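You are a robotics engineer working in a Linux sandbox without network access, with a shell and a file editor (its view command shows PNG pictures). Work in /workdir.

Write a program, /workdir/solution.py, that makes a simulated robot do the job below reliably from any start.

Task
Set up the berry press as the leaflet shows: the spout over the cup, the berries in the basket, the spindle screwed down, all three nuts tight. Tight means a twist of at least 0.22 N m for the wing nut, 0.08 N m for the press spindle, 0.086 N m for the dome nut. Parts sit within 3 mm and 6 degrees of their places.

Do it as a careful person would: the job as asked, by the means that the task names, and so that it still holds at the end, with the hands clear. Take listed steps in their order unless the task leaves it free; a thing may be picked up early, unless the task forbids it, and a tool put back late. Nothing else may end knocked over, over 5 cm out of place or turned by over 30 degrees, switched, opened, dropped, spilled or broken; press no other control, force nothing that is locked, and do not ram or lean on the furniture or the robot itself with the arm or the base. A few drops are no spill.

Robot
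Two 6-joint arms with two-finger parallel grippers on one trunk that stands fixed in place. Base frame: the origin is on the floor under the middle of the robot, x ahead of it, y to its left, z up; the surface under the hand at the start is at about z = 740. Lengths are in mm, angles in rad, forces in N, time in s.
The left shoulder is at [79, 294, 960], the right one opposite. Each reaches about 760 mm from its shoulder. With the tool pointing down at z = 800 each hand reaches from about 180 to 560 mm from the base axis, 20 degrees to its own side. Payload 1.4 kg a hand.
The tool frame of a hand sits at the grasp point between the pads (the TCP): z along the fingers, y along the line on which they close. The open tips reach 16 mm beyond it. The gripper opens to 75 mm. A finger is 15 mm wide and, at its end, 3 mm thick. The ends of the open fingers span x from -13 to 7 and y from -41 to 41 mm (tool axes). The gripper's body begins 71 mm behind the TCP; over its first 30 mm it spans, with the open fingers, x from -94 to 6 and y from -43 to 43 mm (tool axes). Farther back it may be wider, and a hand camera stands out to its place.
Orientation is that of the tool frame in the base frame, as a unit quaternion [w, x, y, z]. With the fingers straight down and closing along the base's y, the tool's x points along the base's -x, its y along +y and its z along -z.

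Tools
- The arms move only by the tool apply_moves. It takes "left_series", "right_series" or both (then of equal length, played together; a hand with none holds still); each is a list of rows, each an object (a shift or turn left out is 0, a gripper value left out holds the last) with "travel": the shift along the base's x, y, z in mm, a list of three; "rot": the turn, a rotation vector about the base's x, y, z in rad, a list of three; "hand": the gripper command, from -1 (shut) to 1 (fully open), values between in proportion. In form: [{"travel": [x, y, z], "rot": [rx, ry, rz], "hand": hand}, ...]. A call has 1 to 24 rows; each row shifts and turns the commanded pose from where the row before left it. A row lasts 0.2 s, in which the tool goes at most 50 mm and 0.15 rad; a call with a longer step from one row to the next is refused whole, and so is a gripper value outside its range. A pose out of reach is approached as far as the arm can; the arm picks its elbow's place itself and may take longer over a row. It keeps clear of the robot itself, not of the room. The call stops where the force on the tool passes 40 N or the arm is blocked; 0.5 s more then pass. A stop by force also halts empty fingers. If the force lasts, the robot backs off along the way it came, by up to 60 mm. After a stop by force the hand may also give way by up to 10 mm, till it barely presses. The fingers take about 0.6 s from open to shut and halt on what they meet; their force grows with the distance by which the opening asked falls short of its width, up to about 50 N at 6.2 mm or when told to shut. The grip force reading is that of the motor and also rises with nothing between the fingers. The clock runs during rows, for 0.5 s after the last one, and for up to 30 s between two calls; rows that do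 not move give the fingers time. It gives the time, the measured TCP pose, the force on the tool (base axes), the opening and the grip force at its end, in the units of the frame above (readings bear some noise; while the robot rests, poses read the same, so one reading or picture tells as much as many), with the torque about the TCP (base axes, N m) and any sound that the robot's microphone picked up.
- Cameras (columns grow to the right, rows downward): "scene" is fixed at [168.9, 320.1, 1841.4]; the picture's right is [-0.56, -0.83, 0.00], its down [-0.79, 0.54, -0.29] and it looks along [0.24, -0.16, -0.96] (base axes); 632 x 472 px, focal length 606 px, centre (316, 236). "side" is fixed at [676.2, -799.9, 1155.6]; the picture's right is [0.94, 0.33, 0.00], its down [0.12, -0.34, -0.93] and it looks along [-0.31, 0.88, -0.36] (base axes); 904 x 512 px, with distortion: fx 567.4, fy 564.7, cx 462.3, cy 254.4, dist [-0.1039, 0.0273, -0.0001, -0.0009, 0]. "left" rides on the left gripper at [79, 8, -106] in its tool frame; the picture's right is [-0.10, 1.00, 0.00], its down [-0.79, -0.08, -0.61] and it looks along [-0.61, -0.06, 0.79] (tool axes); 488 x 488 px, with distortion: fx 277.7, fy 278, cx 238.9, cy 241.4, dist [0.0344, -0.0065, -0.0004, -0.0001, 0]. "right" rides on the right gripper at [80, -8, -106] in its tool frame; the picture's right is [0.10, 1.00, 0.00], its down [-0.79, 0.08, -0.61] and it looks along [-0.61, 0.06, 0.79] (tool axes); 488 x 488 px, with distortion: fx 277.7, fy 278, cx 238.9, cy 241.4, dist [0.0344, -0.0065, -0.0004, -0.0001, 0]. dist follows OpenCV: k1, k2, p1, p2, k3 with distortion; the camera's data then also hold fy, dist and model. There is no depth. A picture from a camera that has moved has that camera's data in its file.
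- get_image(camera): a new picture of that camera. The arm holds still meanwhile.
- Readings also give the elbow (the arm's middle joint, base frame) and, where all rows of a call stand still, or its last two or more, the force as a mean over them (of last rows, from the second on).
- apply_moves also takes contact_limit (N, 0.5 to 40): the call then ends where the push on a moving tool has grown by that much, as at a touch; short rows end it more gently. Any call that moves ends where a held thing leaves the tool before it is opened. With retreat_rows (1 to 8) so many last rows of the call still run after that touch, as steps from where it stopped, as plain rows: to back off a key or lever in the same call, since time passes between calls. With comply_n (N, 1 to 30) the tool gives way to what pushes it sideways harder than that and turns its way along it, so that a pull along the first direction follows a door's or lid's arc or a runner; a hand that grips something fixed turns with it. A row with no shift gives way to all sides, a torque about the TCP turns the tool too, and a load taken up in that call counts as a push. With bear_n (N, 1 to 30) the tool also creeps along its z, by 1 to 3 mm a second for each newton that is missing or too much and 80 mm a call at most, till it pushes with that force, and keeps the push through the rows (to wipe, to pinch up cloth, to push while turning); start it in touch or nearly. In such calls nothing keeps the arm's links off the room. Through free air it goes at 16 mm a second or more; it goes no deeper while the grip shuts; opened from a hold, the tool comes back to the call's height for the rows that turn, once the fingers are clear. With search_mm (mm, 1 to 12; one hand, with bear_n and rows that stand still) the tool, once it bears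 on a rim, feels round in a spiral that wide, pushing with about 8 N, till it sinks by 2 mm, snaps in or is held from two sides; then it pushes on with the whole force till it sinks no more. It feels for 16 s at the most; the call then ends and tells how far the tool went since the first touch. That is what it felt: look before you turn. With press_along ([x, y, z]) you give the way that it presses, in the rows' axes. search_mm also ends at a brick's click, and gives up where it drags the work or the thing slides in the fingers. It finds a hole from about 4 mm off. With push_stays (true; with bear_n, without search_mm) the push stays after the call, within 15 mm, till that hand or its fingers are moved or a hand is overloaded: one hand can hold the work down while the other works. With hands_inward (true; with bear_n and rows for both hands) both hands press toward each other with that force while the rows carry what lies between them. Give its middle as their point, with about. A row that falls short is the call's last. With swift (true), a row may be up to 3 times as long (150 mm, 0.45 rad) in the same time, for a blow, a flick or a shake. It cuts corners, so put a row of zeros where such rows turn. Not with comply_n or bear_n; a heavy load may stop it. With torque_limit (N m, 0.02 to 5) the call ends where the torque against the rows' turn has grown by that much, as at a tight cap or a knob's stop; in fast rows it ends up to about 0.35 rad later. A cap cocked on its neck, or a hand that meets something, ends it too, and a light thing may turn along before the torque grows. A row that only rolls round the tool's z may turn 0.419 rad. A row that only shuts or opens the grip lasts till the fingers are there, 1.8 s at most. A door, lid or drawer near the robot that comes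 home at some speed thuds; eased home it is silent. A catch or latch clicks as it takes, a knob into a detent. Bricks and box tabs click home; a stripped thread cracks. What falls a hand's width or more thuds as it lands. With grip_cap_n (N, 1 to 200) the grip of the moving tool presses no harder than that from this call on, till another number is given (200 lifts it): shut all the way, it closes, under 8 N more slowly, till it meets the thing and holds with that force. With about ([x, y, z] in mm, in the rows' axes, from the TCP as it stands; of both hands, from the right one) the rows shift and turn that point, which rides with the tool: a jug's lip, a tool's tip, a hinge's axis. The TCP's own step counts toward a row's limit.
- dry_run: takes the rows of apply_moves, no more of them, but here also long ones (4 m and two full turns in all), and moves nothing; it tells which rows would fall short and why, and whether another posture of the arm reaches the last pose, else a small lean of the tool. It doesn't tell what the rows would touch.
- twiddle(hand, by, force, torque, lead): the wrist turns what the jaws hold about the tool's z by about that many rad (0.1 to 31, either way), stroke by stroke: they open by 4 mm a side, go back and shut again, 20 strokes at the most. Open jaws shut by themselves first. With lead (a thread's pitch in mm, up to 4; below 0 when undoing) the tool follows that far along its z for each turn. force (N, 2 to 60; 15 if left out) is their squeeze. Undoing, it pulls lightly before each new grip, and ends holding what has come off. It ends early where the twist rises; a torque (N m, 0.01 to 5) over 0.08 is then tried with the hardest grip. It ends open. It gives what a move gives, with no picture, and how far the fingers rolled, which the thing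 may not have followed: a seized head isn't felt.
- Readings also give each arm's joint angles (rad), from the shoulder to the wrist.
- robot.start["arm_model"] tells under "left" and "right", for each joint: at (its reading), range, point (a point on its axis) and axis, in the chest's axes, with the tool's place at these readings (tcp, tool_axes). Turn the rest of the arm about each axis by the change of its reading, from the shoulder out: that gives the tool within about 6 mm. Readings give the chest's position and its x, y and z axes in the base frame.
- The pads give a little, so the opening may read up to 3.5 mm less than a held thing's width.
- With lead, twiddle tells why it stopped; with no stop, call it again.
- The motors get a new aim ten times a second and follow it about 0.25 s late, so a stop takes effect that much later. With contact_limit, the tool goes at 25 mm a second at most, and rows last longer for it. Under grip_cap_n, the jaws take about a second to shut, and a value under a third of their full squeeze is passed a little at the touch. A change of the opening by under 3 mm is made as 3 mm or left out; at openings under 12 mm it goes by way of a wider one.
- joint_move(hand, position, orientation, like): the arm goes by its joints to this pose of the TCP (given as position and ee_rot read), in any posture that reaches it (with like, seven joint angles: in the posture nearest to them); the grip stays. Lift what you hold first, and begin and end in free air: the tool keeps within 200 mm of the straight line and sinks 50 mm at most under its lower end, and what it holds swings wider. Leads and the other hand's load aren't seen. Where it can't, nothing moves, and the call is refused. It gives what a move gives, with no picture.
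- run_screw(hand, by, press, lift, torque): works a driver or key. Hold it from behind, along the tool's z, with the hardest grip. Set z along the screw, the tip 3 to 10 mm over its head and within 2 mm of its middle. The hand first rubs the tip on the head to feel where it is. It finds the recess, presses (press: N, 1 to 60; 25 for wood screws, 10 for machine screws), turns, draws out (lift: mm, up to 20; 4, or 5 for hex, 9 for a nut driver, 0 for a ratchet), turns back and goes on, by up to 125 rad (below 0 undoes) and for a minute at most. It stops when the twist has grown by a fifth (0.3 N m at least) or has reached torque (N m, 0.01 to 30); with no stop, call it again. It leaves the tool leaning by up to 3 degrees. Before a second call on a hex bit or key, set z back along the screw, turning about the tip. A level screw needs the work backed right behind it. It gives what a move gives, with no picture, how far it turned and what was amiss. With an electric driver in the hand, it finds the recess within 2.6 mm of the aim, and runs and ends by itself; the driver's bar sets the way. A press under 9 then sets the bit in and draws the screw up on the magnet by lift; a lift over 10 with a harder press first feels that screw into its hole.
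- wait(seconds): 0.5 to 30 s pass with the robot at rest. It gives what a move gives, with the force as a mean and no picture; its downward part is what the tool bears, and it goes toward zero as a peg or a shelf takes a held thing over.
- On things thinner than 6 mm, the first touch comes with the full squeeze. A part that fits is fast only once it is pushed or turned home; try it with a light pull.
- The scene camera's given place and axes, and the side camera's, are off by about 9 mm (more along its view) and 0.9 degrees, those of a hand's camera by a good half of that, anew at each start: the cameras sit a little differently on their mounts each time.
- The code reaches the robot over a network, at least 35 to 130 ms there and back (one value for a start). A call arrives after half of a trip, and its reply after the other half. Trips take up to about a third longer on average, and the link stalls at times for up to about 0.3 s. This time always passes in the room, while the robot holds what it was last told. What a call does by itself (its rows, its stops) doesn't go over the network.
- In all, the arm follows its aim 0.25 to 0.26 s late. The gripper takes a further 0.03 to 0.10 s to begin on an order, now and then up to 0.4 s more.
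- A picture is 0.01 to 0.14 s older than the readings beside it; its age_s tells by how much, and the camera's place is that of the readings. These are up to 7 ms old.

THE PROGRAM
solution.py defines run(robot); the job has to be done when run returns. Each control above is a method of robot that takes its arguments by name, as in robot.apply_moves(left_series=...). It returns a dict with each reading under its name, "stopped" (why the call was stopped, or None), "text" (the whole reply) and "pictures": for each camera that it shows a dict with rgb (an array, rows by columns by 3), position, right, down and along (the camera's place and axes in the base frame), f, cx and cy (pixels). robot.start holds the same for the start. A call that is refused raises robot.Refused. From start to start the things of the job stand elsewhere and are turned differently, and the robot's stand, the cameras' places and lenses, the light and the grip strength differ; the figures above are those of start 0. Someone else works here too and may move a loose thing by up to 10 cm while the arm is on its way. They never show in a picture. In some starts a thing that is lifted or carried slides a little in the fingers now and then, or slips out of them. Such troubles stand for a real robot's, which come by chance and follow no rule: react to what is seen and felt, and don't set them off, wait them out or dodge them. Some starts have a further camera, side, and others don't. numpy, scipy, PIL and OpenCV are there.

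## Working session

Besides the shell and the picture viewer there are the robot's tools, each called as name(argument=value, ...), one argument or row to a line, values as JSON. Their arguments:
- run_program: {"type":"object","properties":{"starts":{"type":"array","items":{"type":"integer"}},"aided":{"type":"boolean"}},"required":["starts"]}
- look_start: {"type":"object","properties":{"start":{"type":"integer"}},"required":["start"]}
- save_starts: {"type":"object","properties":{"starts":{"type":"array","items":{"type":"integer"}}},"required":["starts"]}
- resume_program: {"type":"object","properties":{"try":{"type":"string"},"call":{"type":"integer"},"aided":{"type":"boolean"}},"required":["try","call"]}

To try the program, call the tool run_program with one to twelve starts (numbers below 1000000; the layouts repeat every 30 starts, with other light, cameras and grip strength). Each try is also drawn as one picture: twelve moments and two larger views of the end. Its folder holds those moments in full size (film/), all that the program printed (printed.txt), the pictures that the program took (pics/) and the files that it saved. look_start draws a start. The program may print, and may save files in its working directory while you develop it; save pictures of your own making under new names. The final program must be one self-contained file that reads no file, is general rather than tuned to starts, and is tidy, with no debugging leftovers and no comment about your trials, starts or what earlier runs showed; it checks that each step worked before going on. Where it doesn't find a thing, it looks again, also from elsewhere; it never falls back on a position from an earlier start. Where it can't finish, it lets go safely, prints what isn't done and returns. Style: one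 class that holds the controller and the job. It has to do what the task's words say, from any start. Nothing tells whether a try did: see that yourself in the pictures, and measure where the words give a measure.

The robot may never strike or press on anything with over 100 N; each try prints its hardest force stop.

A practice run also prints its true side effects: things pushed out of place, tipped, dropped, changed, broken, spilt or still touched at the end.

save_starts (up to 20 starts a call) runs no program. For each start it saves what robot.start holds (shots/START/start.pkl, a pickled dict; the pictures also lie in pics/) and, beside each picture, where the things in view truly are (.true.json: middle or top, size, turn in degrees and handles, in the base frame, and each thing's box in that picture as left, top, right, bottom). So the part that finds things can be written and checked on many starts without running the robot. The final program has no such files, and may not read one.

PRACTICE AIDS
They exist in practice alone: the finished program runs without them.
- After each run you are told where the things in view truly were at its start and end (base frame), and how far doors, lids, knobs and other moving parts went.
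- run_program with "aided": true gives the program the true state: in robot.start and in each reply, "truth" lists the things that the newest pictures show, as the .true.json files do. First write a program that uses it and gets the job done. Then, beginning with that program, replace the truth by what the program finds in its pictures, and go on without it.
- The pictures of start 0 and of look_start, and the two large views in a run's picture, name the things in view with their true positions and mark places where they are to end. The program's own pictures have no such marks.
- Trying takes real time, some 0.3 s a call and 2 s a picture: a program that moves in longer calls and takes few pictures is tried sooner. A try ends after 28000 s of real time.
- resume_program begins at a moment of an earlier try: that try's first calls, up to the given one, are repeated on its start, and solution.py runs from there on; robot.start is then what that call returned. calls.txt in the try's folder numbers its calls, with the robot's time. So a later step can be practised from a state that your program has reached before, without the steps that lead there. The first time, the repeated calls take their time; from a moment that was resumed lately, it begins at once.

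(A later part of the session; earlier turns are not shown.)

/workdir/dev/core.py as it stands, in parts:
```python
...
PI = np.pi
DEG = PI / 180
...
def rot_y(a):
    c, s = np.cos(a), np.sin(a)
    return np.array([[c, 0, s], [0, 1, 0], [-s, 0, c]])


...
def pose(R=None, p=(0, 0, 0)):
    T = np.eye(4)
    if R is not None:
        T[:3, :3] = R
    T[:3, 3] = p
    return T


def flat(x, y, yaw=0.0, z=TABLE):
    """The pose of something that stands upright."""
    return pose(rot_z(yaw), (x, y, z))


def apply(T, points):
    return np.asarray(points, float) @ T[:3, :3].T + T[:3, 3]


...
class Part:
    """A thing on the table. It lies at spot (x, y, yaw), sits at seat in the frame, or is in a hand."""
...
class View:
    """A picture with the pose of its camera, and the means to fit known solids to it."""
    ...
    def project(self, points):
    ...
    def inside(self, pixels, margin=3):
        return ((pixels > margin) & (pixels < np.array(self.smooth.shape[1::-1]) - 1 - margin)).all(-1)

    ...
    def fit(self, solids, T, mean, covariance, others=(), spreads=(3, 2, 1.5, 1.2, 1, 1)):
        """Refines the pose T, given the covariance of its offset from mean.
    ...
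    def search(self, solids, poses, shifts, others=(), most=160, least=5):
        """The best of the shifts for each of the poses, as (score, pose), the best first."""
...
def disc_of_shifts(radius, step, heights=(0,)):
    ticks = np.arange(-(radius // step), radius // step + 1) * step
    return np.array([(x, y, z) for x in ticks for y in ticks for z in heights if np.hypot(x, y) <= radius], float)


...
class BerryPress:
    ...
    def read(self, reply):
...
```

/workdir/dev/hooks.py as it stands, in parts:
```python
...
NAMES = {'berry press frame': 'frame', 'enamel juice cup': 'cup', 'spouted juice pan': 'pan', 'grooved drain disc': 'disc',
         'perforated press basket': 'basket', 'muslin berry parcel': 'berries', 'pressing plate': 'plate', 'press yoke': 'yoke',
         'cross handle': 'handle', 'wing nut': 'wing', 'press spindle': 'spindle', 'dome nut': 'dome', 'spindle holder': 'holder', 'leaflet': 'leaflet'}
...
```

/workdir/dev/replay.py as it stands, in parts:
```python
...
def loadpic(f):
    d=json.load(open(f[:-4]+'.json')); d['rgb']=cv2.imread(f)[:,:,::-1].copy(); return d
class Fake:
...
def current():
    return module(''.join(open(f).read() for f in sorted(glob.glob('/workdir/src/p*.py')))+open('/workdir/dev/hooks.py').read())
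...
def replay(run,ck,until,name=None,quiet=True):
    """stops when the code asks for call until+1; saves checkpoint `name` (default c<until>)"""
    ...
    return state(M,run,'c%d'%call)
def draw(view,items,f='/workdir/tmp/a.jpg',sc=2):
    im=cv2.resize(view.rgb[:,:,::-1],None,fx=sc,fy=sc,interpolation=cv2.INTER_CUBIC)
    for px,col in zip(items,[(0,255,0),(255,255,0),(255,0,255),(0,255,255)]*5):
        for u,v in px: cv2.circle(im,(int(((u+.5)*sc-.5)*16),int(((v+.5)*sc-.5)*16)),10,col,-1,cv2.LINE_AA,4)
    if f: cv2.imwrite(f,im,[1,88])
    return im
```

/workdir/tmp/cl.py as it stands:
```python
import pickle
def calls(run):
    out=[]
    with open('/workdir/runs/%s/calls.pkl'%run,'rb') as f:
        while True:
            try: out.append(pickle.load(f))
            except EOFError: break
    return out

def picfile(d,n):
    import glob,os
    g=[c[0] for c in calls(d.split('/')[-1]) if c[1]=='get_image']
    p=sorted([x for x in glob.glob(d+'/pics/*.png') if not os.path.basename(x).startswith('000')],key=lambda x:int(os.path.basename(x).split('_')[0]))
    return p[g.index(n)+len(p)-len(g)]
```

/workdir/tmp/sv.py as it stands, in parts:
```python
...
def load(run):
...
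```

```bash
cd /workdir && for s in 130 131 133 134 144; do echo == $s; awk '/PLAN pan/,/plate_done/' runs/052_start$s/out.txt | grep -E "work in|  seen|SEAT|sink|PLAN|PULLS" | cut -c1-150; done
```

```text
== 130
PLAN pan left [410. 150. 740.] lean 15 15 [0.41 0.52 2.08 0.36 1.8  1.13] 496.5
PLAN pan right last lean 25 25 [ 0.01  0.38  2.07  0.66  1.19 -1.34] 525.0
   sink 1.189638243313425 [ 2.6  0.6 -0.5]
   work in 0 0 [ 1.01 -0.06  1.85] [ 1.76  1.32  1.19 -0.08 -0.17  0.13] entry 6.3 [ 2.6  0.6 -0.5]
   seen [ 1.34  0.94  0.98  0.02 -0.28 -0.05]
   SEAT pan [-0.34 -0.85  1.4   0.35  0.    1.51]
PLAN disc right last lean 25 25 [0.07 0.4  2.09 0.28 1.62 0.  ] 570.0
   work in 0 0 [ 2.51 -0.1   4.06] [ 0.36 -0.24 -0.82  0.11 -0.07 -0.13] entry 6.8 [ 3.8  0.1 -0.6]
   seen [ 1.51  0.4  -0.85 -0.04 -0.19 -0.13]
   SEAT disc [   0.18   -0.16   -0.39    0.15    0.   -150.11]
PLAN basket left [260. 150. 740.] lean 15 15 [ 0.69  0.14  2.48  0.21  1.47 -0.4 ] 608.0
PLAN basket right last lean 15 15 [0.07 0.44 1.82 0.69 1.68 0.26] 632.9
   work in 0 0 [-0.5  -0.31  9.8 ] [-0.49 -0.12  9.54 -0.06 -0.14  0.2 ] entry 9.2 [ 1.5 -0.1  1.6]
   seen [-0.21 -0.3   9.21 -0.09 -0.48  0.13]
   work in 0 0 [-0.19  1.34  5.03] [-0.45  0.28 -0.17  0.32  0.29  0.17] entry 9.2 [ 2.5  0.8 -1.7]
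   seen [ 0.14 -0.33 -0.32  0.15 -0.12  0.05]
   SEAT basket [ -0.37   1.03   0.42   0.1    0.   135.08]
PLAN berries left [260. 150. 740.] lean -0 -0 [0.68 0.4  2.23 0.45 1.57 0.1 ] 679.2
PLAN berries right last lean 15 15 [0.07 0.39 1.74 0.81 1.62 0.  ] 705.1
   work in 0 0 [-0.24 -0.09 52.9 ] [-0.27 -0.5  40.91 -0.11  0.21 -0.14] entry 58 [ 0.9 -0.6  1.2]
   seen [-0.53 -0.55 40.88 -0.14  0.29 -0.04]
   SEAT berries [ 0.  0.  0.  0.  0. -0.]
   SEAT berries [ 0.  0.  0.  0.  0. -0.]
PLAN plate right last lean 15 15 [0.07 0.4  1.78 0.76 1.62 0.  ] 771.8
   sink 1.5623858112047628 [0.6 0.5 1.3]
   sink 1.3501633866889051 [1.4 0.5 2.4]
   work in 0 0 [-0.31 -0.03 10.99] [0.53 0.15 1.35 0.41 0.76 0.61] entry 16.5 [1.4 0.5 2.4]
   seen [-0.07 -0.57  2.03  0.43  0.77  0.5 ]
   SEAT plate [   0.2    -0.28    0.75    0.38    0.   -134.41]
== 131
PLAN pan left last lean -25 -25 [ 0.82  1.1   0.94  0.97  2.01 -1.88] 162.5
   work in 0 0 [-0.82 -0.81  2.6 ] [-2.95 -3.62 -2.77 -1.52  0.61  0.01] entry 6.3 [-0.1 -0.6  1. ]
   seen [-0.55 -1.45 -1.78 -1.61  0.44  0.33]
   SEAT pan [-0.52 -1.18  0.3   0.19  0.   -8.01]
   SEAT pan [-0.7  -0.89  0.45  0.49  0.   -7.57]
PLAN pan left last lean 35 35 [ 0.73  0.98  1.1   0.43  1.54 -0.09] 215.8
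   work in 0 0 [-0.88 -0.61  2.99] [-2.99 -0.92 -0.28  0.48  0.2  -0.09] entry 6.3 [-4.4  3.9  0.4]
   seen [-0.55  0.41  0.45  0.34 -0.33  0.09]
   SEAT pan [-0.66 -0.62  0.6   0.05  0.    0.05]
PLAN disc right last lean 25 25 [0.5  0.92 1.18 0.62 1.7  0.21] 249.4
   sink 0.8196618893002778 [-0.7  0.9  3.4]
   work in 0 0 [-0.06  0.98  2.05] [ 0.23 -0.71  0.82  0.52  0.82 -0.25] entry 6.8 [-0.7  0.9  3.4]
   seen [ 1.01 -0.27  0.49  0.61  1.14 -0.4 ]
   SEAT disc [ 0.13  0.8  -0.41  0.07  0.   59.59]
PLAN basket left last lean 35 35 [0.7  1.02 0.88 0.65 1.82 0.32] 291.7
   work in 0 0 [0.18 0.35 3.51] [-2.65 -0.35 -0.94 -0.02  0.7   0.03] entry 9.2 [-1.1  1.1  2.1]
   seen [-0.31  0.87  0.68  0.23  1.26  0.32]
   SEAT basket [-1.25 -0.77 -0.1   0.11  0.   60.36]
PLAN berries left last lean 42 42 [0.71 0.85 1.11 0.48 1.87 0.3 ] 325.9
   work in 0 0 [-1.34  0.94 50.37] [-1.59  0.69 37.06  0.3   0.39  0.03] entry 58 [0.3 0.1 0.3]
   seen [-0.85  0.37 38.19  0.35  0.86  0.06]
   SEAT berries [  0.     0.     0.     0.     0.   105.23]
PLAN plate right last lean 35 35 [ 0.48  0.68  1.41  0.43  1.58 -0.05] 353.9
   sink 1.8268214564830032 [3.2 2.1 3. ]
   work in 0 0 [ 0.05 -0.97 11.1 ] [ 0.54 -3.65  1.83  0.02  0.84 -0.31] entry 16.5 [3.2 2.1 3. ]
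   seen [-0.16 -1.01  1.78 -0.04  0.74 -0.25]
   SEAT plate [  0.01   0.09   1.01   0.9    0.   119.75]
== 133
PLAN pan left last lean 15 15 [ 0.53  0.89  1.18  1.04  1.31 -1.31] 184.1
   work in 0 0 [ 0.99 -0.1   2.67] [-0.4   0.2   0.45  0.25 -0.39 -0.2 ] entry 6.3 [0.4 0.3 1.9]
   seen [-0.42 -0.38 -0.16  1.06 -1.18 -0.86]
   SEAT pan [-1.04  0.48 -0.    0.27  0.   -0.68]
PLAN disc left last lean 15 15 [0.51 1.07 0.85 0.99 1.63 0.23] 211.8
   work in 0 0 [ 0.2  -0.77  2.96] [-0.62 -1.58 -0.35  0.    0.02 -0.22] entry 6.8 [-0.7  0.9  3.5]
   seen [ 0.62  0.04  0.09 -0.27 -0.27  0.06]
   SEAT disc [ -0.02  -0.54  -0.16   0.12   0.   -74.96]
PLAN basket left last lean 25 25 [ 0.48  0.86  1.13  0.81  1.33 -0.54] 238.0
   work in 0 0 [ 0.67 -2.07  8.5 ] [-0.68 -3.99  8.27 -0.19  0.15  0.09] entry 9.2 [-3.6  1.1  2.8]
   seen [-0.48 -4.01 10.43  0.15  0.76  0.01]
   work in 0 0 [0.17 0.85 6.45] [-1.61  0.66 -0.61  0.19  0.32 -0.06] entry 9.2 [-1.3  1.4 -0.3]
   seen [-1.71  1.14  0.52  0.21  0.23 -0.08]
   SEAT basket [   2.1     2.04   -0.14    0.35    0.   -149.95]
PLAN berries left last lean 25 25 [ 0.51  0.78  1.14  0.82  1.55 -0.03] 280.4
   work in 0 0 [-0.61 -0.02 54.83] [-1.17 -0.14 38.81  0.07  0.22  0.08] entry 58 [-2.9  1.   0.9]
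   seen [-1.57 -2.07 40.71  0.05 -0.18 -0.14]
   SEAT berries [   0.      0.      0.      0.      0.   -134.98]
PLAN plate right last lean 35 35 [ 0.65  0.79  1.21  0.51  1.51 -0.08] 308.1
   sink 0.9937567859019509 [ 0.8 -0.9  1.3]
   work in 0 0 [-0.12  1.04 10.02] [-1.69  0.83  0.99 -0.22  0.93 -0.01] entry 16.5 [ 0.8 -0.9  1.3]
   seen [ 0.46  0.69  1.53 -0.22  0.5  -0.4 ]
   SEAT plate [ -0.07  -0.11   0.99   0.2    0.   -75.29]
== 134
PLAN pan left last lean 35 35 [0.4  0.82 1.36 0.71 2.11 1.08] 155.0
   sink 0.5649451098001919 [-2.2  1.2  2. ]
   work in 0 0 [-0.43 -1.32  2.94] [-1.11 -2.84  0.56  0.03  0.61 -0.26] entry 6.3 [-2.2  1.2  2. ]
   seen [ 0.76 -1.61  1.25  0.4   0.42  0.5 ]
   SEAT pan [ 1.29 -0.38  0.58  0.1   0.   -1.85]
PLAN disc left last lean 25 25 [0.34 0.94 1.15 0.65 1.57 0.05] 195.4
   work in 0 0 [0.45 0.19 4.3 ] [-1.2   0.38 -0.98  0.23  0.78 -0.08] entry 6.8 [-2.9  1.4  2.1]
   seen [-0.68  0.12  0.51  0.09  0.32  0.  ]
   SEAT disc [ 0.47  0.66 -0.63  0.48  0.   74.81]
PLAN basket left last lean 42 42 [0.39 0.68 1.57 0.21 1.78 0.28] 222.4
PLAN basket left last lean 42 42 [ 0.2   0.93  1.07  0.84  0.91 -1.02] 260.6
   work in 0 0 [0.22 0.97 3.89] [-0.24 -0.26  0.42  0.74  0.8   0.23] entry 9.2 [2.4 0.4 4.6]
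   seen [0.5  0.13 0.61 1.34 0.72 0.35]
   SEAT basket [-1.02 -0.42 -0.22  0.87  0.    0.23]
PLAN berries left last lean 25 25 [0.34 0.87 0.98 0.88 1.57 0.05] 298.9
   work in 0 0 [ 0.25  0.08 52.33] [ 0.2  -0.51 38.06  0.06 -0.38 -0.13] entry 58 [ 2.2 -1.6  0.1]
   seen [ 0.71  0.63 38.66 -0.17 -0.27  0.04]
   SEAT berries [ 0.    0.    0.    0.    0.   45.08]
PLAN plate left last lean 25 25 [0.33 0.87 1.02 0.84 1.57 0.04] 330.2
   sink 0.8770491395202953 [-5.3  1.3  3.3]
   work in 0 0 [-0.18 -0.82 10.88] [-0.06 -2.64  0.88 -0.09  0.85 -0.02] entry 16.5 [-5.3  1.3  3.3]
   seen [ 0.99 -0.35  1.6   0.12  0.78  0.24]
   SEAT plate [  0.1    0.94   1.06   0.28   0.   105.25]
== 144
PLAN pan left last lean 35 35 [ 0.29  0.97  1.13  0.53  1.32 -0.4 ] 160.3
   work in 0 0 [-0.4   1.31  2.98] [-1.28  0.41 -0.21 -0.09  0.34  0.3 ] entry 6.3 [-2.3  0.8  2.2]
   seen [-0.8   0.86  0.43 -0.48  0.91  0.53]
   SEAT pan [ 0.89 -0.52  0.5   0.1   0.    0.45]
PLAN disc left last lean 25 25 [ 0.42  1.04  0.97  0.76  1.54 -0.09] 187.4
   sink 0.29957771295198654 [ 4.9 -3.2  3.9]
   work in 0 0 [0.12 0.08 2.3 ] [ 1.32  0.15  0.3  -0.02 -0.11  0.38] entry 6.8 [ 4.9 -3.2  3.9]
   seen [ 0.86 -0.91  0.21  0.14  0.13  0.18]
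   SEAT disc [ -1.03   0.75   0.34   0.22   0.   135.08]
PLAN basket left last lean 42 42 [ 0.3   0.92  1.11  0.69  0.99 -0.85] 213.7
   work in 0 0 [0.28 0.25 7.19] [-0.81  1.04  0.13  0.25  0.69  0.35] entry 9.2 [1.2 0.1 1.4]
   seen [-1.11 -1.2   0.69  0.67  1.12  0.25]
   SEAT basket [ 1.64 -1.03  0.11  0.51  0.   75.23]
PLAN berries left last lean 35 35 [ 0.42  0.78  1.21  0.6   1.53 -0.08] 239.1
   work in 0 0 [-1.04  1.6  51.13] [-1.45  1.67 39.85  0.21  0.24  0.02] entry 58 [0.6 0.2 0.6]
   seen [ 0.06 -0.23 39.26  0.56  0.8  -0.08]
   SEAT berries [  0.     0.     0.     0.     0.   104.85]
PLAN plate left last lean 35 35 [ 0.41  0.79  1.23  0.56  1.53 -0.08] 263.3
   sink 1.4490486980586184 [-1.6  1.9  3.2]
   work in 0 0 [-1.5   1.31 10.79] [-1.85 -0.17  1.45  0.33  0.75  0.59] entry 16.5 [-1.6  1.9  3.2]
   seen [-4.22  1.82  2.87  0.16  0.61  0.65]
   SEAT plate [   0.08    0.63    1.32    0.17    0.   -179.39]
```

```bash
cd /workdir && cat > tmp/t93.py <<'E'
exec(open('/workdir/dev/replay.py').read())
M=current(); globals().update({k:v for k,v in M.items() if k not in ('Fake','Refused','__name__')})
for d in sorted(glob.glob('/workdir/runs/04[6-9]*')+glob.glob('/workdir/runs/05[02]*')):
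    try: L=open(d+'/out.txt').read().split('\n')
    except Exception: continue
    for i,l in enumerate(L):
        if '!! call' in l and 'left the tool' in l:
            n=int(l.split()[2]); C={c[0]:c for c in calls(d.split('/')[-1])}
            plan=[x for x in L[:i] if x.startswith('PLAN') or x.startswith('ASIDE')][-1]; gap=[x for x in L[:i] if x.startswith('   gap')][-1]
            k=plan.split()[1]; h='left' if 'left_series' in C[n][2] else 'right'
            p0,p1=np.array(C[n-1][3][h+'_position']),np.array(C[n][3][h+'_position'])
            after=[(t['centre'],t['tilt']) for m in range(n,n+14) if m in C and C[m][1]=='get_image' for t in C[m][3].get('truth') or [] if NAMES.get(t['name'])==k]
            print(d[-12:],n,plan[:50],gap[:12],'from',p0.round(),'to',p1.round(),l.split('stopped in ')[1][:7],after[:1])
E
python3 tmp/t93.py
```

```text
/048_start89 305 PLAN yoke left last lean 25 25 [ 0.21  0.52  1.44     gap 23.9  from [488. -45. 781.] to [501. -52. 868.] row 3 ( [([493.0, -40.0, 750.0], 0)]
049_start108 165 PLAN yoke right last lean 35 35 [1.03 0.89 0.87 0.    gap 24.0  from [ 620. -232.  773.] to [ 633. -222.  994.] row 6 ( [([617.0, -262.0, 750.0], 0)]
049_start110 223 PLAN yoke left last lean 15 15 [ 0.21  0.27  1.78     gap 23.8  from [434. -23. 779.] to [450.  56. 971.] row 8 ( [([453.0, -7.0, 750.0], 0)]
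050_start122 78 PLAN pan left last lean 15 15 [ 0.46  0.72  1.49      gap 3.5 [ from [504. 362. 782.] to [501. 361. 879.] row 4 ( [([459.0, 324.0, 750.0], 0)]
052_start128 420 PLAN spindle right [ 458.5  -242.04  746.5 ] lean     gap 11.0  from [506.  -9. 802.] to [503. -60. 874.] row 5 ( [([517.0, -38.0, 752.0], 82)]
052_start130 813 PLAN spindle right last lean 48 -34 [ 0.41  0.25      gap 24.6  from [409. -20. 753.] to [412. -17. 782.] row 4 ( [([420.0, -15.0, 752.0], 82)]
052_start134 96 PLAN basket left last lean 42 42 [0.39 0.68 1.57 0    gap 59.6  from [660. 481. 816.] to [660. 480. 960.] row 5 ( [([664.0, 485.0, 774.0], 0)]
052_start145 176 PLAN pan left last lean -0 -0 [0.2  0.61 1.71 0.89    gap 3.7 [ from [338. 446. 783.] to [339. 443. 907.] row 5 ( [([365.0, 456.0, 750.0], 0)]
052_start155 144 PLAN basket left last lean 15 15 [0.43 0.59 1.56 0    gap 59.2  from [444. 419. 816.] to [456. 377. 899.] row 5 ( [([410.0, 373.0, 770.0], 90)]
```

```bash
cd /workdir && cat > tmp/t94.py <<'E'
exec(open('/workdir/dev/replay.py').read())
M=current(); globals().update({k:v for k,v in M.items() if k not in ('Fake','Refused','__name__')})
r=Fake('052_start155'); out=[]
for n in sorted(r.pics):
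    if n<144: continue
    c=r.C[n]; T=[t for t in c[3].get('truth') or [] if 'basket' in t['name']]
    if not T or 'box' not in T[0] and 'boxes' not in T[0]:
        if T and not out: print(T[0])
    if T: out.append((n,c[2]['camera'],T[0]))
for o in out[:24]: print(o)
print(len(out), sorted(r.pics)[-1])
E
python3 tmp/t94.py | cut -c1-260
```

```text
{'name': 'perforated press basket', 'centre': [410.0, 373.0, 770.0], 'size': [60.0, 60.0, 68.0], 'yaw': 139.0, 'tilt': 90, 'foot_top_z': [733.0, 808.0]}
(156, 'scene', {'name': 'perforated press basket', 'centre': [410.0, 373.0, 770.0], 'size': [60.0, 60.0, 68.0], 'yaw': 139.0, 'tilt': 90, 'foot_top_z': [733.0, 808.0]})
(158, 'left', {'name': 'perforated press basket', 'centre': [410.0, 373.0, 770.0], 'size': [60.0, 60.0, 68.0], 'yaw': 139.0, 'tilt': 90, 'foot_top_z': [733.0, 808.0]})
(161, 'left', {'name': 'perforated press basket', 'centre': [410.0, 373.0, 770.0], 'size': [60.0, 60.0, 68.0], 'yaw': 139.0, 'tilt': 90, 'foot_top_z': [733.0, 808.0]})
(163, 'left', {'name': 'perforated press basket', 'centre': [410.0, 373.0, 770.0], 'size': [60.0, 60.0, 68.0], 'yaw': 139.0, 'tilt': 90, 'foot_top_z': [733.0, 808.0]})
(165, 'left', {'name': 'perforated press basket', 'centre': [410.0, 373.0, 770.0], 'size': [60.0, 60.0, 68.0], 'yaw': 139.0, 'tilt': 90, 'foot_top_z': [733.0, 808.0]})
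(167, 'left', {'name': 'perforated press basket', 'centre': [410.0, 373.0, 770.0], 'size': [60.0, 60.0, 68.0], 'yaw': 139.0, 'tilt': 90, 'foot_top_z': [733.0, 808.0]})
(169, 'left', {'name': 'perforated press basket', 'centre': [410.0, 373.0, 770.0], 'size': [60.0, 60.0, 68.0], 'yaw': 139.0, 'tilt': 90, 'foot_top_z': [733.0, 808.0]})
(171, 'left', {'name': 'perforated press basket', 'centre': [410.0, 373.0, 770.0], 'size': [60.0, 60.0, 68.0], 'yaw': 139.0, 'tilt': 90, 'foot_top_z': [733.0, 808.0]})
(174, 'left', {'name': 'perforated press basket', 'centre': [410.0, 373.0, 770.0], 'size': [60.0, 60.0, 68.0], 'yaw': 139.0, 'tilt': 90, 'foot_top_z': [733.0, 808.0]})
(176, 'left', {'name': 'perforated press basket', 'centre': [410.0, 373.0, 770.0], 'size': [60.0, 60.0, 68.0], 'yaw': 139.0, 'tilt': 90, 'foot_top_z': [733.0, 808.0]})
(179, 'right', {'name': 'perforated press basket', 'centre': [410.0, 373.0, 770.0], 'size': [60.0, 60.0, 68.0], 'yaw': 139.0, 'tilt': 90, 'foot_top_z': [733.0, 808.0]})
(182, 'left', {'name': 'perforated press basket', 'centre': [410.0, 373.0, 770.0], 'size': [60.0, 60.0, 68.0], 'yaw': 139.0, 'tilt': 90, 'foot_top_z': [733.0, 808.0]})
(184, 'left', {'name': 'perforated press basket', 'centre': [410.0, 373.0, 770.0], 'size': [60.0, 60.0, 68.0], 'yaw': 139.0, 'tilt': 90, 'foot_top_z': [733.0, 808.0]})
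(188, 'right', {'name': 'perforated press basket', 'centre': [410.0, 373.0, 770.0], 'size': [60.0, 60.0, 68.0], 'yaw': 139.0, 'tilt': 90, 'foot_top_z': [733.0, 808.0]})
(190, 'right', {'name': 'perforated press basket', 'centre': [410.0, 373.0, 770.0], 'size': [60.0, 60.0, 68.0], 'yaw': 139.0, 'tilt': 90, 'foot_top_z': [733.0, 808.0]})
(198, 'scene', {'name': 'perforated press basket', 'centre': [410.0, 373.0, 770.0], 'size': [60.0, 60.0, 68.0], 'yaw': 139.0, 'tilt': 90, 'foot_top_z': [733.0, 808.0]})
(200, 'left', {'name': 'perforated press basket', 'centre': [410.0, 373.0, 770.0], 'size': [60.0, 60.0, 68.0], 'yaw': 139.0, 'tilt': 90, 'foot_top_z': [733.0, 808.0]})
(202, 'left', {'name': 'perforated press basket', 'centre': [410.0, 373.0, 770.0], 'size': [60.0, 60.0, 68.0], 'yaw': 139.0, 'tilt': 90, 'foot_top_z': [733.0, 808.0]})
(204, 'left', {'name': 'perforated press basket', 'centre': [410.0, 373.0, 770.0], 'size': [60.0, 60.0, 68.0], 'yaw': 139.0, 'tilt': 90, 'foot_top_z': [733.0, 808.0]})
(207, 'left', {'name': 'perforated press basket', 'centre': [410.0, 373.0, 770.0], 'size': [60.0, 60.0, 68.0], 'yaw': 139.0, 'tilt': 90, 'foot_top_z': [733.0, 808.0]})
(209, 'left', {'name': 'perforated press basket', 'centre': [410.0, 373.0, 770.0], 'size': [60.0, 60.0, 68.0], 'yaw': 139.0, 'tilt': 90, 'foot_top_z': [733.0, 808.0]})
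(211, 'left', {'name': 'perforated press basket', 'centre': [410.0, 373.0, 770.0], 'size': [60.0, 60.0, 68.0], 'yaw': 139.0, 'tilt': 90, 'foot_top_z': [733.0, 808.0]})
(214, 'right', {'name': 'perforated press basket', 'centre': [410.0, 373.0, 770.0], 'size': [60.0, 60.0, 68.0], 'yaw': 139.0, 'tilt': 90, 'foot_top_z': [733.0, 808.0]})
(216, 'right', {'name': 'perforated press basket', 'centre': [410.0, 373.0, 770.0], 'size': [60.0, 60.0, 68.0], 'yaw': 139.0, 'tilt': 90, 'foot_top_z': [733.0, 808.0]})
105 454
```

```bash
cd /workdir && cat > tmp/t95.py <<'E'
exec(open('/workdir/dev/replay.py').read())
M=current(); globals().update({k:v for k,v in M.items() if k not in ('Fake','Refused','__name__')})
r=Fake('052_start155'); tiles=[]
pre=[n for n in sorted(r.pics) if 135<n<144]
for n in pre+[n for n in sorted(r.pics) if n>144]:
    p=loadpic(r.pics[n]); v=View(p); c=np.array([410,373,770.]) if n>144 else np.array([444,419,774.])
    px=v.project(c); d=norm(c-v.T[:3,3])
    if d>260 or not v.inside(px,40): continue
    s=int(62*v.focal[0]/d); im=cv2.getRectSubPix(p['rgb'],(2*s,2*s),tuple(map(float,px))); im=cv2.resize(im[:,:,::-1],(400,400),interpolation=cv2.INTER_CUBIC)
    cv2.putText(im,str(n),(5,20),0,.7,(255,255,255),2); tiles.append((d if n>144 else 0,im))
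tiles=[t for _,t in sorted(tiles,key=lambda t:t[0])][:9]
while len(tiles)%3: tiles.append(0*tiles[0])
cv2.imwrite('/workdir/tmp/a.jpg',np.vstack([np.hstack(tiles[i:i+3]) for i in range(0,len(tiles),3)]))
E
python3 tmp/t95.py
```

```text
(no output)
```

View /workdir/tmp/a.jpg

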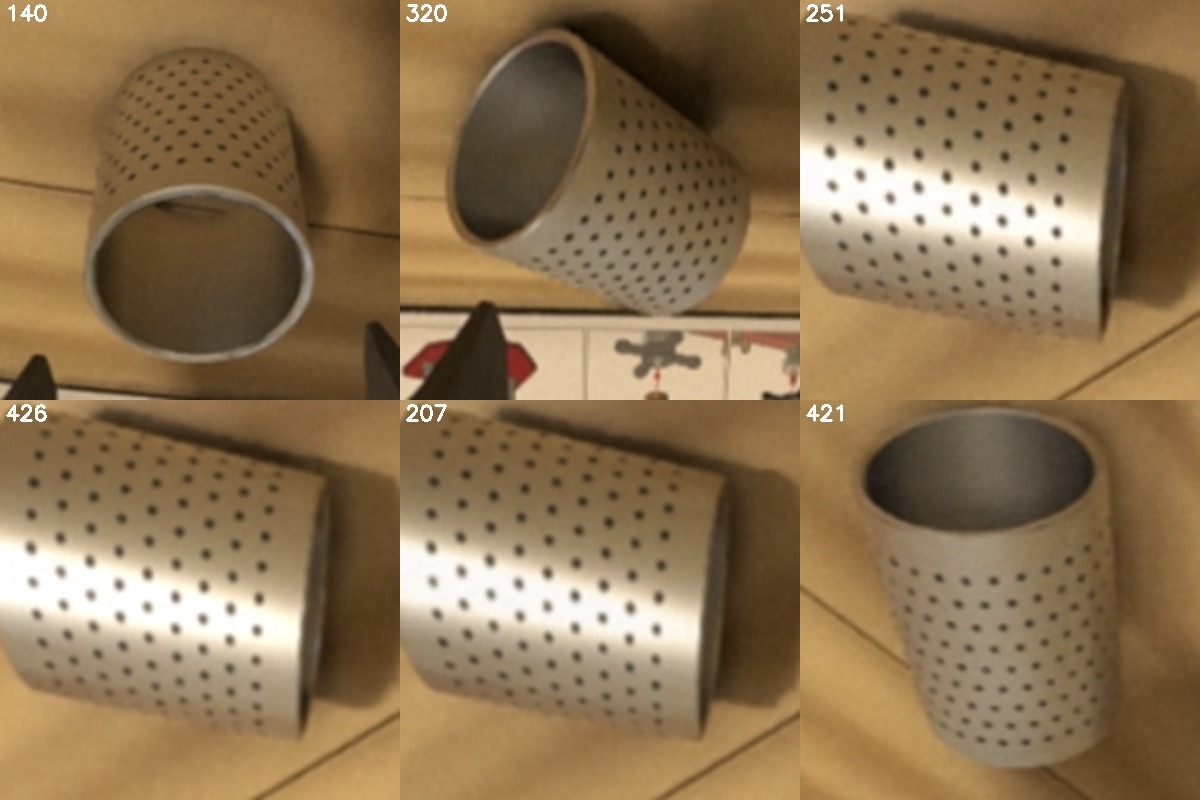

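```bash
cd /workdir && cat > tmp/t96.py <<'E'
exec(open('/workdir/dev/replay.py').read())
M=current(); globals().update({k:v for k,v in M.items() if k not in ('Fake','Refused','__name__')})
def unwrap(v,T):
    e=apply(inv(T),v.T[:3,3]); a=np.arctan2(e[1],e[0])+np.linspace(-.9,.9,220); z=np.arange(72,-4,-.25)
    A,Z=np.meshgrid(a,z); P=apply(T,np.stack([30*np.cos(A),30*np.sin(A),Z],-1))
    return cv2.remap(v.rgb[:,:,::-1].copy(),v.project(P).astype(np.float32),None,cv2.INTER_CUBIC)
tiles=[]
for run in ['052_start155','052_start126','052_start127','052_start131','052_start144']:
    r=Fake(run)
    for f in sorted(glob.glob(r.d+'/fits/*.pkl')):
        with open(f,'rb') as fh:
            d=pickle.load(fh)
        n=int(f[-8:-4])
        if d['part']=='basket' and n in r.pics and norm(d['T'][:3,3]-d['cam'][:3,3])<230:
            tiles.append(unwrap(View(loadpic(r.pics[n]),d['cam']),d['T'])); break
r=Fake('052_start155'); part=Part('basket',slice(0,3))
for n in (320,421,207):
    v=View(loadpic(r.pics[n])); best=(0,)
    for yaw in np.arange(0,180,10)*DEG:
        T=flat(410,373,yaw)@pose(rot_y(PI/2),(-33.5,0,30))
        f=v.search(part.solids,[T],disc_of_shifts(30,2,(-8,0,8)))
        if f:
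            T,_,s=v.fit(part.solids,f[0][1],f[0][1],np.diag([8,8,8,.05,.05,.1])**2)
            best=max(best,(s,yaw,T),key=lambda b:b[0])
    print(n,best[0],best[1]/DEG); tiles.append(unwrap(v,best[2]))
while len(tiles)%4: tiles.append(0*tiles[0])
cv2.imwrite('/workdir/tmp/a.jpg',np.vstack([np.hstack(tiles[i:i+4]) for i in range(0,len(tiles),4)]))
E
python3 tmp/t96.py
```

```text
320 0.682727140037712 50.0
421 0.5414999080333062 50.0
207 0.7381667008744912 50.0
```

View /workdir/tmp/a.jpg

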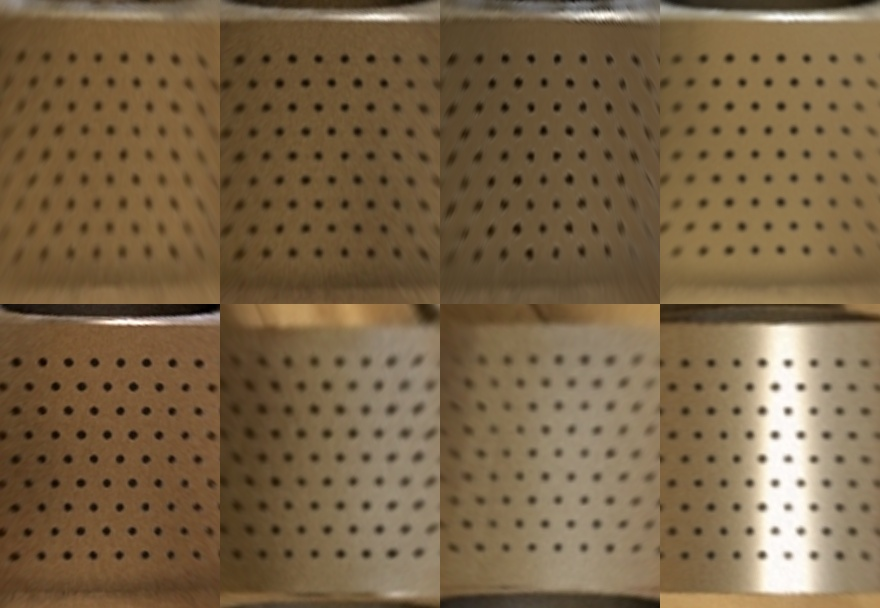

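```bash
cd /workdir && sed -n 428,452p runs/052_start130/out.txt | cut -c1-200; python3 - <<'E'
exec(open('/workdir/tmp/cl.py').read())
C=calls('052_start130')
import re
txt=open('/workdir/runs/052_start130/out.txt').read().split('\n')
n=int(txt[446].split()[1]) if txt[446].split()[0]=='see' else None
n=[int(l.split()[1]) for l in txt[:449] if l.startswith('   see')][-1]
for c in C:
    if n-2<=c[0]<=n+12: print(c[0],c[1],[r.get('hand') for r in c[2].get('right_series',[])][-2:],c[2].get('grip_cap_n'),c[3].get('right_position'),c[3].get('right_finger_gap'),c[3].get('right_grasp_force'),c[3].get('stopped'))
E
```

```text
   hunt 0.58 0.59
   see 0356 frame share 0.58 chi 4.3 [-2.28 -1.62 -0.16 -0.04  0.15  0.  ] 
   hunt 0.58 0.58
   see 0357 frame share 0.58 chi 3.7 [-1.94 -1.44  0.04 -0.04  0.1  -0.  ] 
   see 0357 basket share 0.50 chi 0.0 [ 0.08  0.15  0.24  0.04 -0.07 -0.  ] 
   see 0357 berries share 0.33 chi 0.0 [ 0.68  0.09  0.19 -0.35  0.02 -0.  ] ERR [ 5.03  1.27 -6.73] tilt 1
   see 0357 berries share 0.61 chi 0.0 [ 0.03 -0.31 -0.07  0.72 -0.79 -0.  ] ERR [1.7  0.24 0.2 ] tilt 1
   SLID [-2.36 -0.55  7.13  0.72 -0.79 -0.  ]
   line up [ 1.91  0.48 -6.23 -0.49  0.6   0.14]
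   hunt 0.58 0.58
   see 0359 frame share 0.58 chi 3.4 [-1.92  0.58 -0.11 -0.02  0.1   0.35] 
   see 0359 basket share 0.48 chi 0.0 [ 0.01 -0.1   0.26  0.   -0.12  0.  ] 
   see 0359 berries share 0.59 chi 0.0 [-0.22 -0.05  0.17 -0.04 -0.19 -0.  ] ERR [1.24 0.71 0.79] tilt 0
   see 0359 berries share 0.59 chi 0.0 [-0.03 -0.02  0.06  0.05 -0.69 -0.  ] ERR [1.25 0.71 0.68] tilt 0
   line up [0.16 1.76 0.2  0.09 0.01 0.25]
   work in 0 0 [-0.24 -0.09 52.9 ] [-0.27 -0.5  40.91 -0.11  0.21 -0.14] entry 58 [ 0.9 -0.6  1.2]
   hunt 0.59 0.59
   see 0362 frame share 0.59 chi 2.1 [-1.57  0.42 -0.   -0.01  0.11  0.24] 
   see 0362 basket share 0.45 chi 0.0 [ 0.13  0.27  0.29 -0.08  0.01  0.  ] 
   see 0362 berries share 0.65 chi 0.0 [-0.09 -0.01  0.25 -0.06 -0.11 -0.  ] ERR [1.06 0.19 0.88] tilt 1
   see 0362 berries share 0.65 chi 0.0 [-0.04 -0.03  0.32 -0.11 -0.2   0.  ] ERR [1.07 0.19 0.95] tilt 1
   seen [-0.53 -0.55 40.88 -0.14  0.29 -0.04]
Trouble: the fingers do not let go of the berries
LOST berries [ 433.97 -268.59  855.21]
   hunt 0.55 0.57Traceback (most recent call last):
  File "<stdin>", line 6, in <module>
ValueError: invalid literal for int() with base 10: '[-0.35'
```

```bash
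cd /workdir && sed -n 170,215p runs/052_start130/out.txt | cut -c1-170; sed -n 490,530p runs/052_start130/out.txt | cut -c1-170
```

```text
   at grasp [-0.76  0.12  0.69  0.12  0.09 -0.36]
   gap 45.8 [-0.73 -0.56  1.09  0.02  0.06 -0.35] [-0.4  0.  -0.6]
   see 0133 cup share 0.70 chi 0.0 [-0.07  0.75  1.14  0.38 -0.19  0.  ] ERR [-11.31  -2.35   0.65] tilt 1
   see 0133 cup share 0.71 chi 0.0 [-0.08  0.83  1.21  0.49 -0.27  0.  ] ERR [-11.34  -2.3    0.72] tilt 1
   put [-0.16  0.87 -0.02 -0.04 -0.04 -0.  ] [-0.9  0.8  7.1]
PLAN cup right last lean 15 15 [0.02 0.88 1.39 0.67 1.67 0.21] 310.0
   pinpoint [(8.3, array([5.83, 4.2 , 0.  ])), (3.3, array([8.07, 8.49, 0.  ]))]
   see 0141 cup share 0.55 chi 0.2 [ 2.18  4.09 -0.17  0.01  0.03 -0.  ] 
   pinpoint [(8.0, array([ 0.08, -5.17,  0.  ])), (3.1, array([ 1.55, -1.77,  0.  ]))]
   see 0143 cup share 0.53 chi 0.2 [ 1.46  3.38 -0.1  -0.04 -0.01  0.01] 
   land [ 0.23 -0.55  0.63]
   at grasp [-0.23  0.55 -0.63 -0.08 -0.05  0.09]
   gap 43.8 [-0.86  1.23 -0.29  0.08 -0.07  0.1 ] [ 1.6  1.9 -0.5]
   vantage 88 124 [ 0. 35.  0.]
   see 0149 frame share 0.63 chi 1.2 [-0.91 -1.56  0.02 -0.09  0.17 -0.15] 
   see 0151 frame share 0.61 chi 1.0 [-1.01 -0.9   0.1  -0.13  0.22 -0.02] 
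   see 0151 cup share 0.55 chi 0.0 [ 1.49 -0.28  2.24  0.17  0.27 -0.  ] ERR [ 5.55 -0.55 -3.98] tilt 1
   see 0151 cup share 0.82 chi 0.0 [ 0.92  0.3  -0.46  0.78 -0.5   0.  ] ERR [0.02 0.66 1.73] tilt 1
   SLID [-3.81  1.12  7.94  0.78 -0.5   0.  ]
   line up [ 3.64 -2.01 -6.94 -0.74  0.45 -0.03]
   see 0153 frame share 0.62 chi 0.8 [-0.21 -0.97 -0.32 -0.12  0.08 -0.06] 
   see 0153 cup share 0.81 chi 0.0 [ 0.13 -0.02 -0.07 -0.01 -0.07  0.  ] ERR [-0.07  0.16  1.83] tilt 0
   see 0153 cup share 0.81 chi 0.0 [ 0.13 -0.01 -0.07  0.02 -0.07 -0.  ] ERR [-0.07  0.16  1.83] tilt 0
   line up [ 1.76 -0.54  1.98 -0.12 -0.23  0.15]
   work in 0 0 [-0.3   0.98  4.04] [-0.39  1.24  3.92  0.73  0.18  0.42] entry 3.5 [2.1 0.1 2.1]
   see 0156 frame share 0.63 chi 0.8 [-0.38  0.17 -0.31 -0.05  0.22  0.02] 
   see 0156 cup share 0.80 chi 0.0 [ 0.08  0.02 -0.03  0.09 -0.04  0.  ] ERR [0.31 0.86 1.59] tilt 1
   see 0156 cup share 0.80 chi 0.0 [ 0.1   0.02 -0.06  0.09 -0.04  0.  ] ERR [0.33 0.86 1.56] tilt 1
   seen [-0.35  0.26  4.28  0.76  0.05  0.36]
   work in 0 0 [-0.63 -0.15  3.81] [-1.11 -0.49  3.75  0.38  0.08 -0.17] entry 3.5 [2.8 0.5 1.6]
   see 0161 frame share 0.63 chi 0.3 [-0.42  0.03 -0.34 -0.02  0.13  0.02] 
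   see 0161 cup share 0.80 chi 0.0 [ 0.08  0.   -0.03 -0.01 -0.02  0.  ] ERR [0.24 1.26 1.82] tilt 0
   see 0161 cup share 0.81 chi 0.0 [ 0.08  0.01 -0.02  0.   -0.04  0.  ] ERR [0.23 1.26 1.82] tilt 0
   seen [-1.39 -0.38  4.52  0.26  0.16 -0.19]
   work in 2.5 0 [ 2.09 -0.26  3.25] [ 1.53 -0.92  3.51  0.41  0.14  0.3 ] entry 3.5 [0.3 1.4 1.3]
   see 0166 frame share 0.64 chi 0.3 [-0.46 -0.39 -0.1  -0.04  0.13 -0.  ] 
   see 0166 cup share 0.80 chi 0.0 [ 0.04  0.02 -0.02  0.06  0.01 -0.  ] ERR [-0.23  1.1   1.67] tilt 0
   see 0166 cup share 0.80 chi 0.0 [ 0.06  0.01 -0.04  0.05  0.02 -0.  ] ERR [-0.21  1.09  1.65] tilt 0
   seen [ 1.14 -0.44  4.35  0.5   0.16  0.32]
   work in -2.5 0 [-2.42  0.4   3.3 ] [-2.11  0.38  3.47  0.45 -0.06 -0.14] entry 3.5 [2.9 0.4 1.9]
   see 0171 frame share 0.65 chi 0.4 [-0.34 -0.3  -0.14 -0.05  0.16  0.03] 
   see 0171 cup share 0.79 chi 0.0 [-0.04  0.04  0.02  0.05  0.08  0.  ] ERR [0.02 1.03 1.76] tilt 1
   see 0171 cup share 0.79 chi 0.0 [-0.03  0.03  0.01  0.02  0.07  0.  ] ERR [0.03 1.03 1.76] tilt 1
   seen [-2.64  0.36  4.47  0.45 -0.03 -0.17]
   work in 0 2 [-0.41  1.61  3.36] [-0.72  2.11  3.8   0.05 -0.33  0.13] entry 3.5 [ 5.7 -0.7  3.2]
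   see 0176 frame share 0.62 chi 1.0 [-0.63  1.   -0.01  0.11  0.13  0.06] 
   SEAT plate [   0.2    -0.28    0.75    0.38    0.   -134.41]
CHECKPOINT plate_done call 401 t 819.0
cpu 176
PLAN yoke right last lean 15 15 [ 0.06  0.43  1.58  1.13  1.36 -1.3 ] 819.0
   pinpoint [(8.6, array([-3.82,  0.91, -0.  ])), (6.6, array([-3.78,  0.91, -0.  ])), (-10.5, array([-3.25,  1.94,  0.96]))]
   see 0404 yoke share 0.73 chi 3.9 [ 0.24  0.33  1.56  0.32 -0.35 -0.01] 
   touch [-0.23 -0.5   0.82]
   at grasp [-1.54 -0.57  0.   -0.43  0.35 -0.14]
   gap 23.9 [-1.61 -0.89  0.19 -0.39  0.49 -0.12] [ 0.2  0.5 -0.9]
   vantage 101 167 [-30.31 -17.5    0.  ]
   hunt 0.52 0.52
   see 0409 frame share 0.52 chi 2.5 [-0.25 -1.63 -0.05 -0.02 -0.07  0.07] 
   hunt 0.57 0.64
   RECAL [-0.14 13.05 -9.62 -0.46  0.7   0.22]
   see 0411 frame share 0.64 chi 2.7 [ 0.16 13.42 -9.4  -0.4   0.68  0.29] 
   see 0411 yoke share 0.69 chi 0.0 [ 0.31  1.35 -0.47  0.1  -0.13  0.07] ERR [ -2.84 -14.11  10.27] tilt 1
   see 0411 yoke share 0.69 chi 0.0 [ 0.11  0.2  -0.6   0.06 -0.23  0.08] ERR [ -2.83 -14.07  10.14] tilt 1
   line up [ 4.65 15.28 -7.51 -0.58  0.55  0.3 ]
   hunt 0.55 0.57
   see 0413 frame share 0.55 chi 1.3 [ 0.6  -2.2   1.19 -0.51 -0.24  0.02] 
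   see 0413 yoke share 0.71 chi 0.0 [ 0.34  1.4  -0.47  0.42 -0.21 -0.01] ERR [ -2.1  -14.44   9.21] tilt 1
   see 0413 yoke share 0.71 chi 0.0 [ 0.16  0.29 -0.6   0.43 -0.38 -0.01] ERR [ -2.09 -14.37   9.08] tilt 1
   line up [ 0.19  0.49  0.56 -0.62 -0.18  0.34]
   work in 0 0 [-0.38 -0.65 37.02] [-1.95 -1.08 37.5   0.47 -0.41 -0.16] entry 27.900000000000006 [1.4 2.  0.9]
   hunt 0.57 0.58
   see 0416 frame share 0.57 chi 2.8 [ 0.17 -3.04  0.28 -0.29 -0.04 -0.12] 
   see 0416 yoke share 0.71 chi 0.0 [ 0.34  1.56 -0.48  1.   -0.21 -0.18] ERR [ -1.9  -14.33   8.33] tilt 0
   see 0416 yoke share 0.71 chi 0.0 [ 0.36  1.59 -1.72  1.03 -0.26 -0.18] ERR [ -1.89 -14.31   8.28] tilt 0
   seen [-1.99  0.53 37.36  1.26 -0.44 -0.19]
   work in 0 0 [-0.02 -0.07 30.08] [-1.9   0.51 30.38  0.34  0.39  0.24] entry 27.900000000000006 [-1.   1.4 -0.8]
   hunt 0.57 0.57
   see 0421 frame share 0.57 chi 1.1 [ 0.08 -1.81  0.02 -0.19 -0.03 -0.12] 
   see 0421 yoke share 0.61 chi 0.0 [ 0.13  1.   -0.62  0.88 -0.06 -0.18] ERR [ -2.48 -15.1    8.15] tilt 1
   see 0421 yoke share 0.68 chi 0.0 [-0.06 -0.21  0.15 -0.99  0.33 -0.16] ERR [ -2.33 -14.46   7.94] tilt 1
   seen [-2.38 -3.12 37.31  0.23  0.55  0.29]
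   work in 2.5 0 [-0.98  0.51 30.26] [-3.55  0.08 30.61 -0.14  0.61 -0.3 ] entry 27.900000000000006 [3.3 1.6 0.2]
   hunt 0.57 0.58
   see 0426 frame share 0.57 chi 0.5 [ 0.25 -1.1   0.28 -0.1  -0.04 -0.07] 
   see 0426 yoke share 0.61 chi 0.0 [ 0.11  0.62 -0.42  0.72 -0.25 -0.19] ERR [ -3.09 -15.38   8.29] tilt 1
   see 0426 yoke share 0.70 chi 0.0 [ 0.05 -0.15  0.27 -0.6  -0.12 -0.18] ERR [ -2.84 -14.4    8.  ] tilt 1
   seen [-4.09 -3.38 37.51 -0.34  0.44 -0.32]
```

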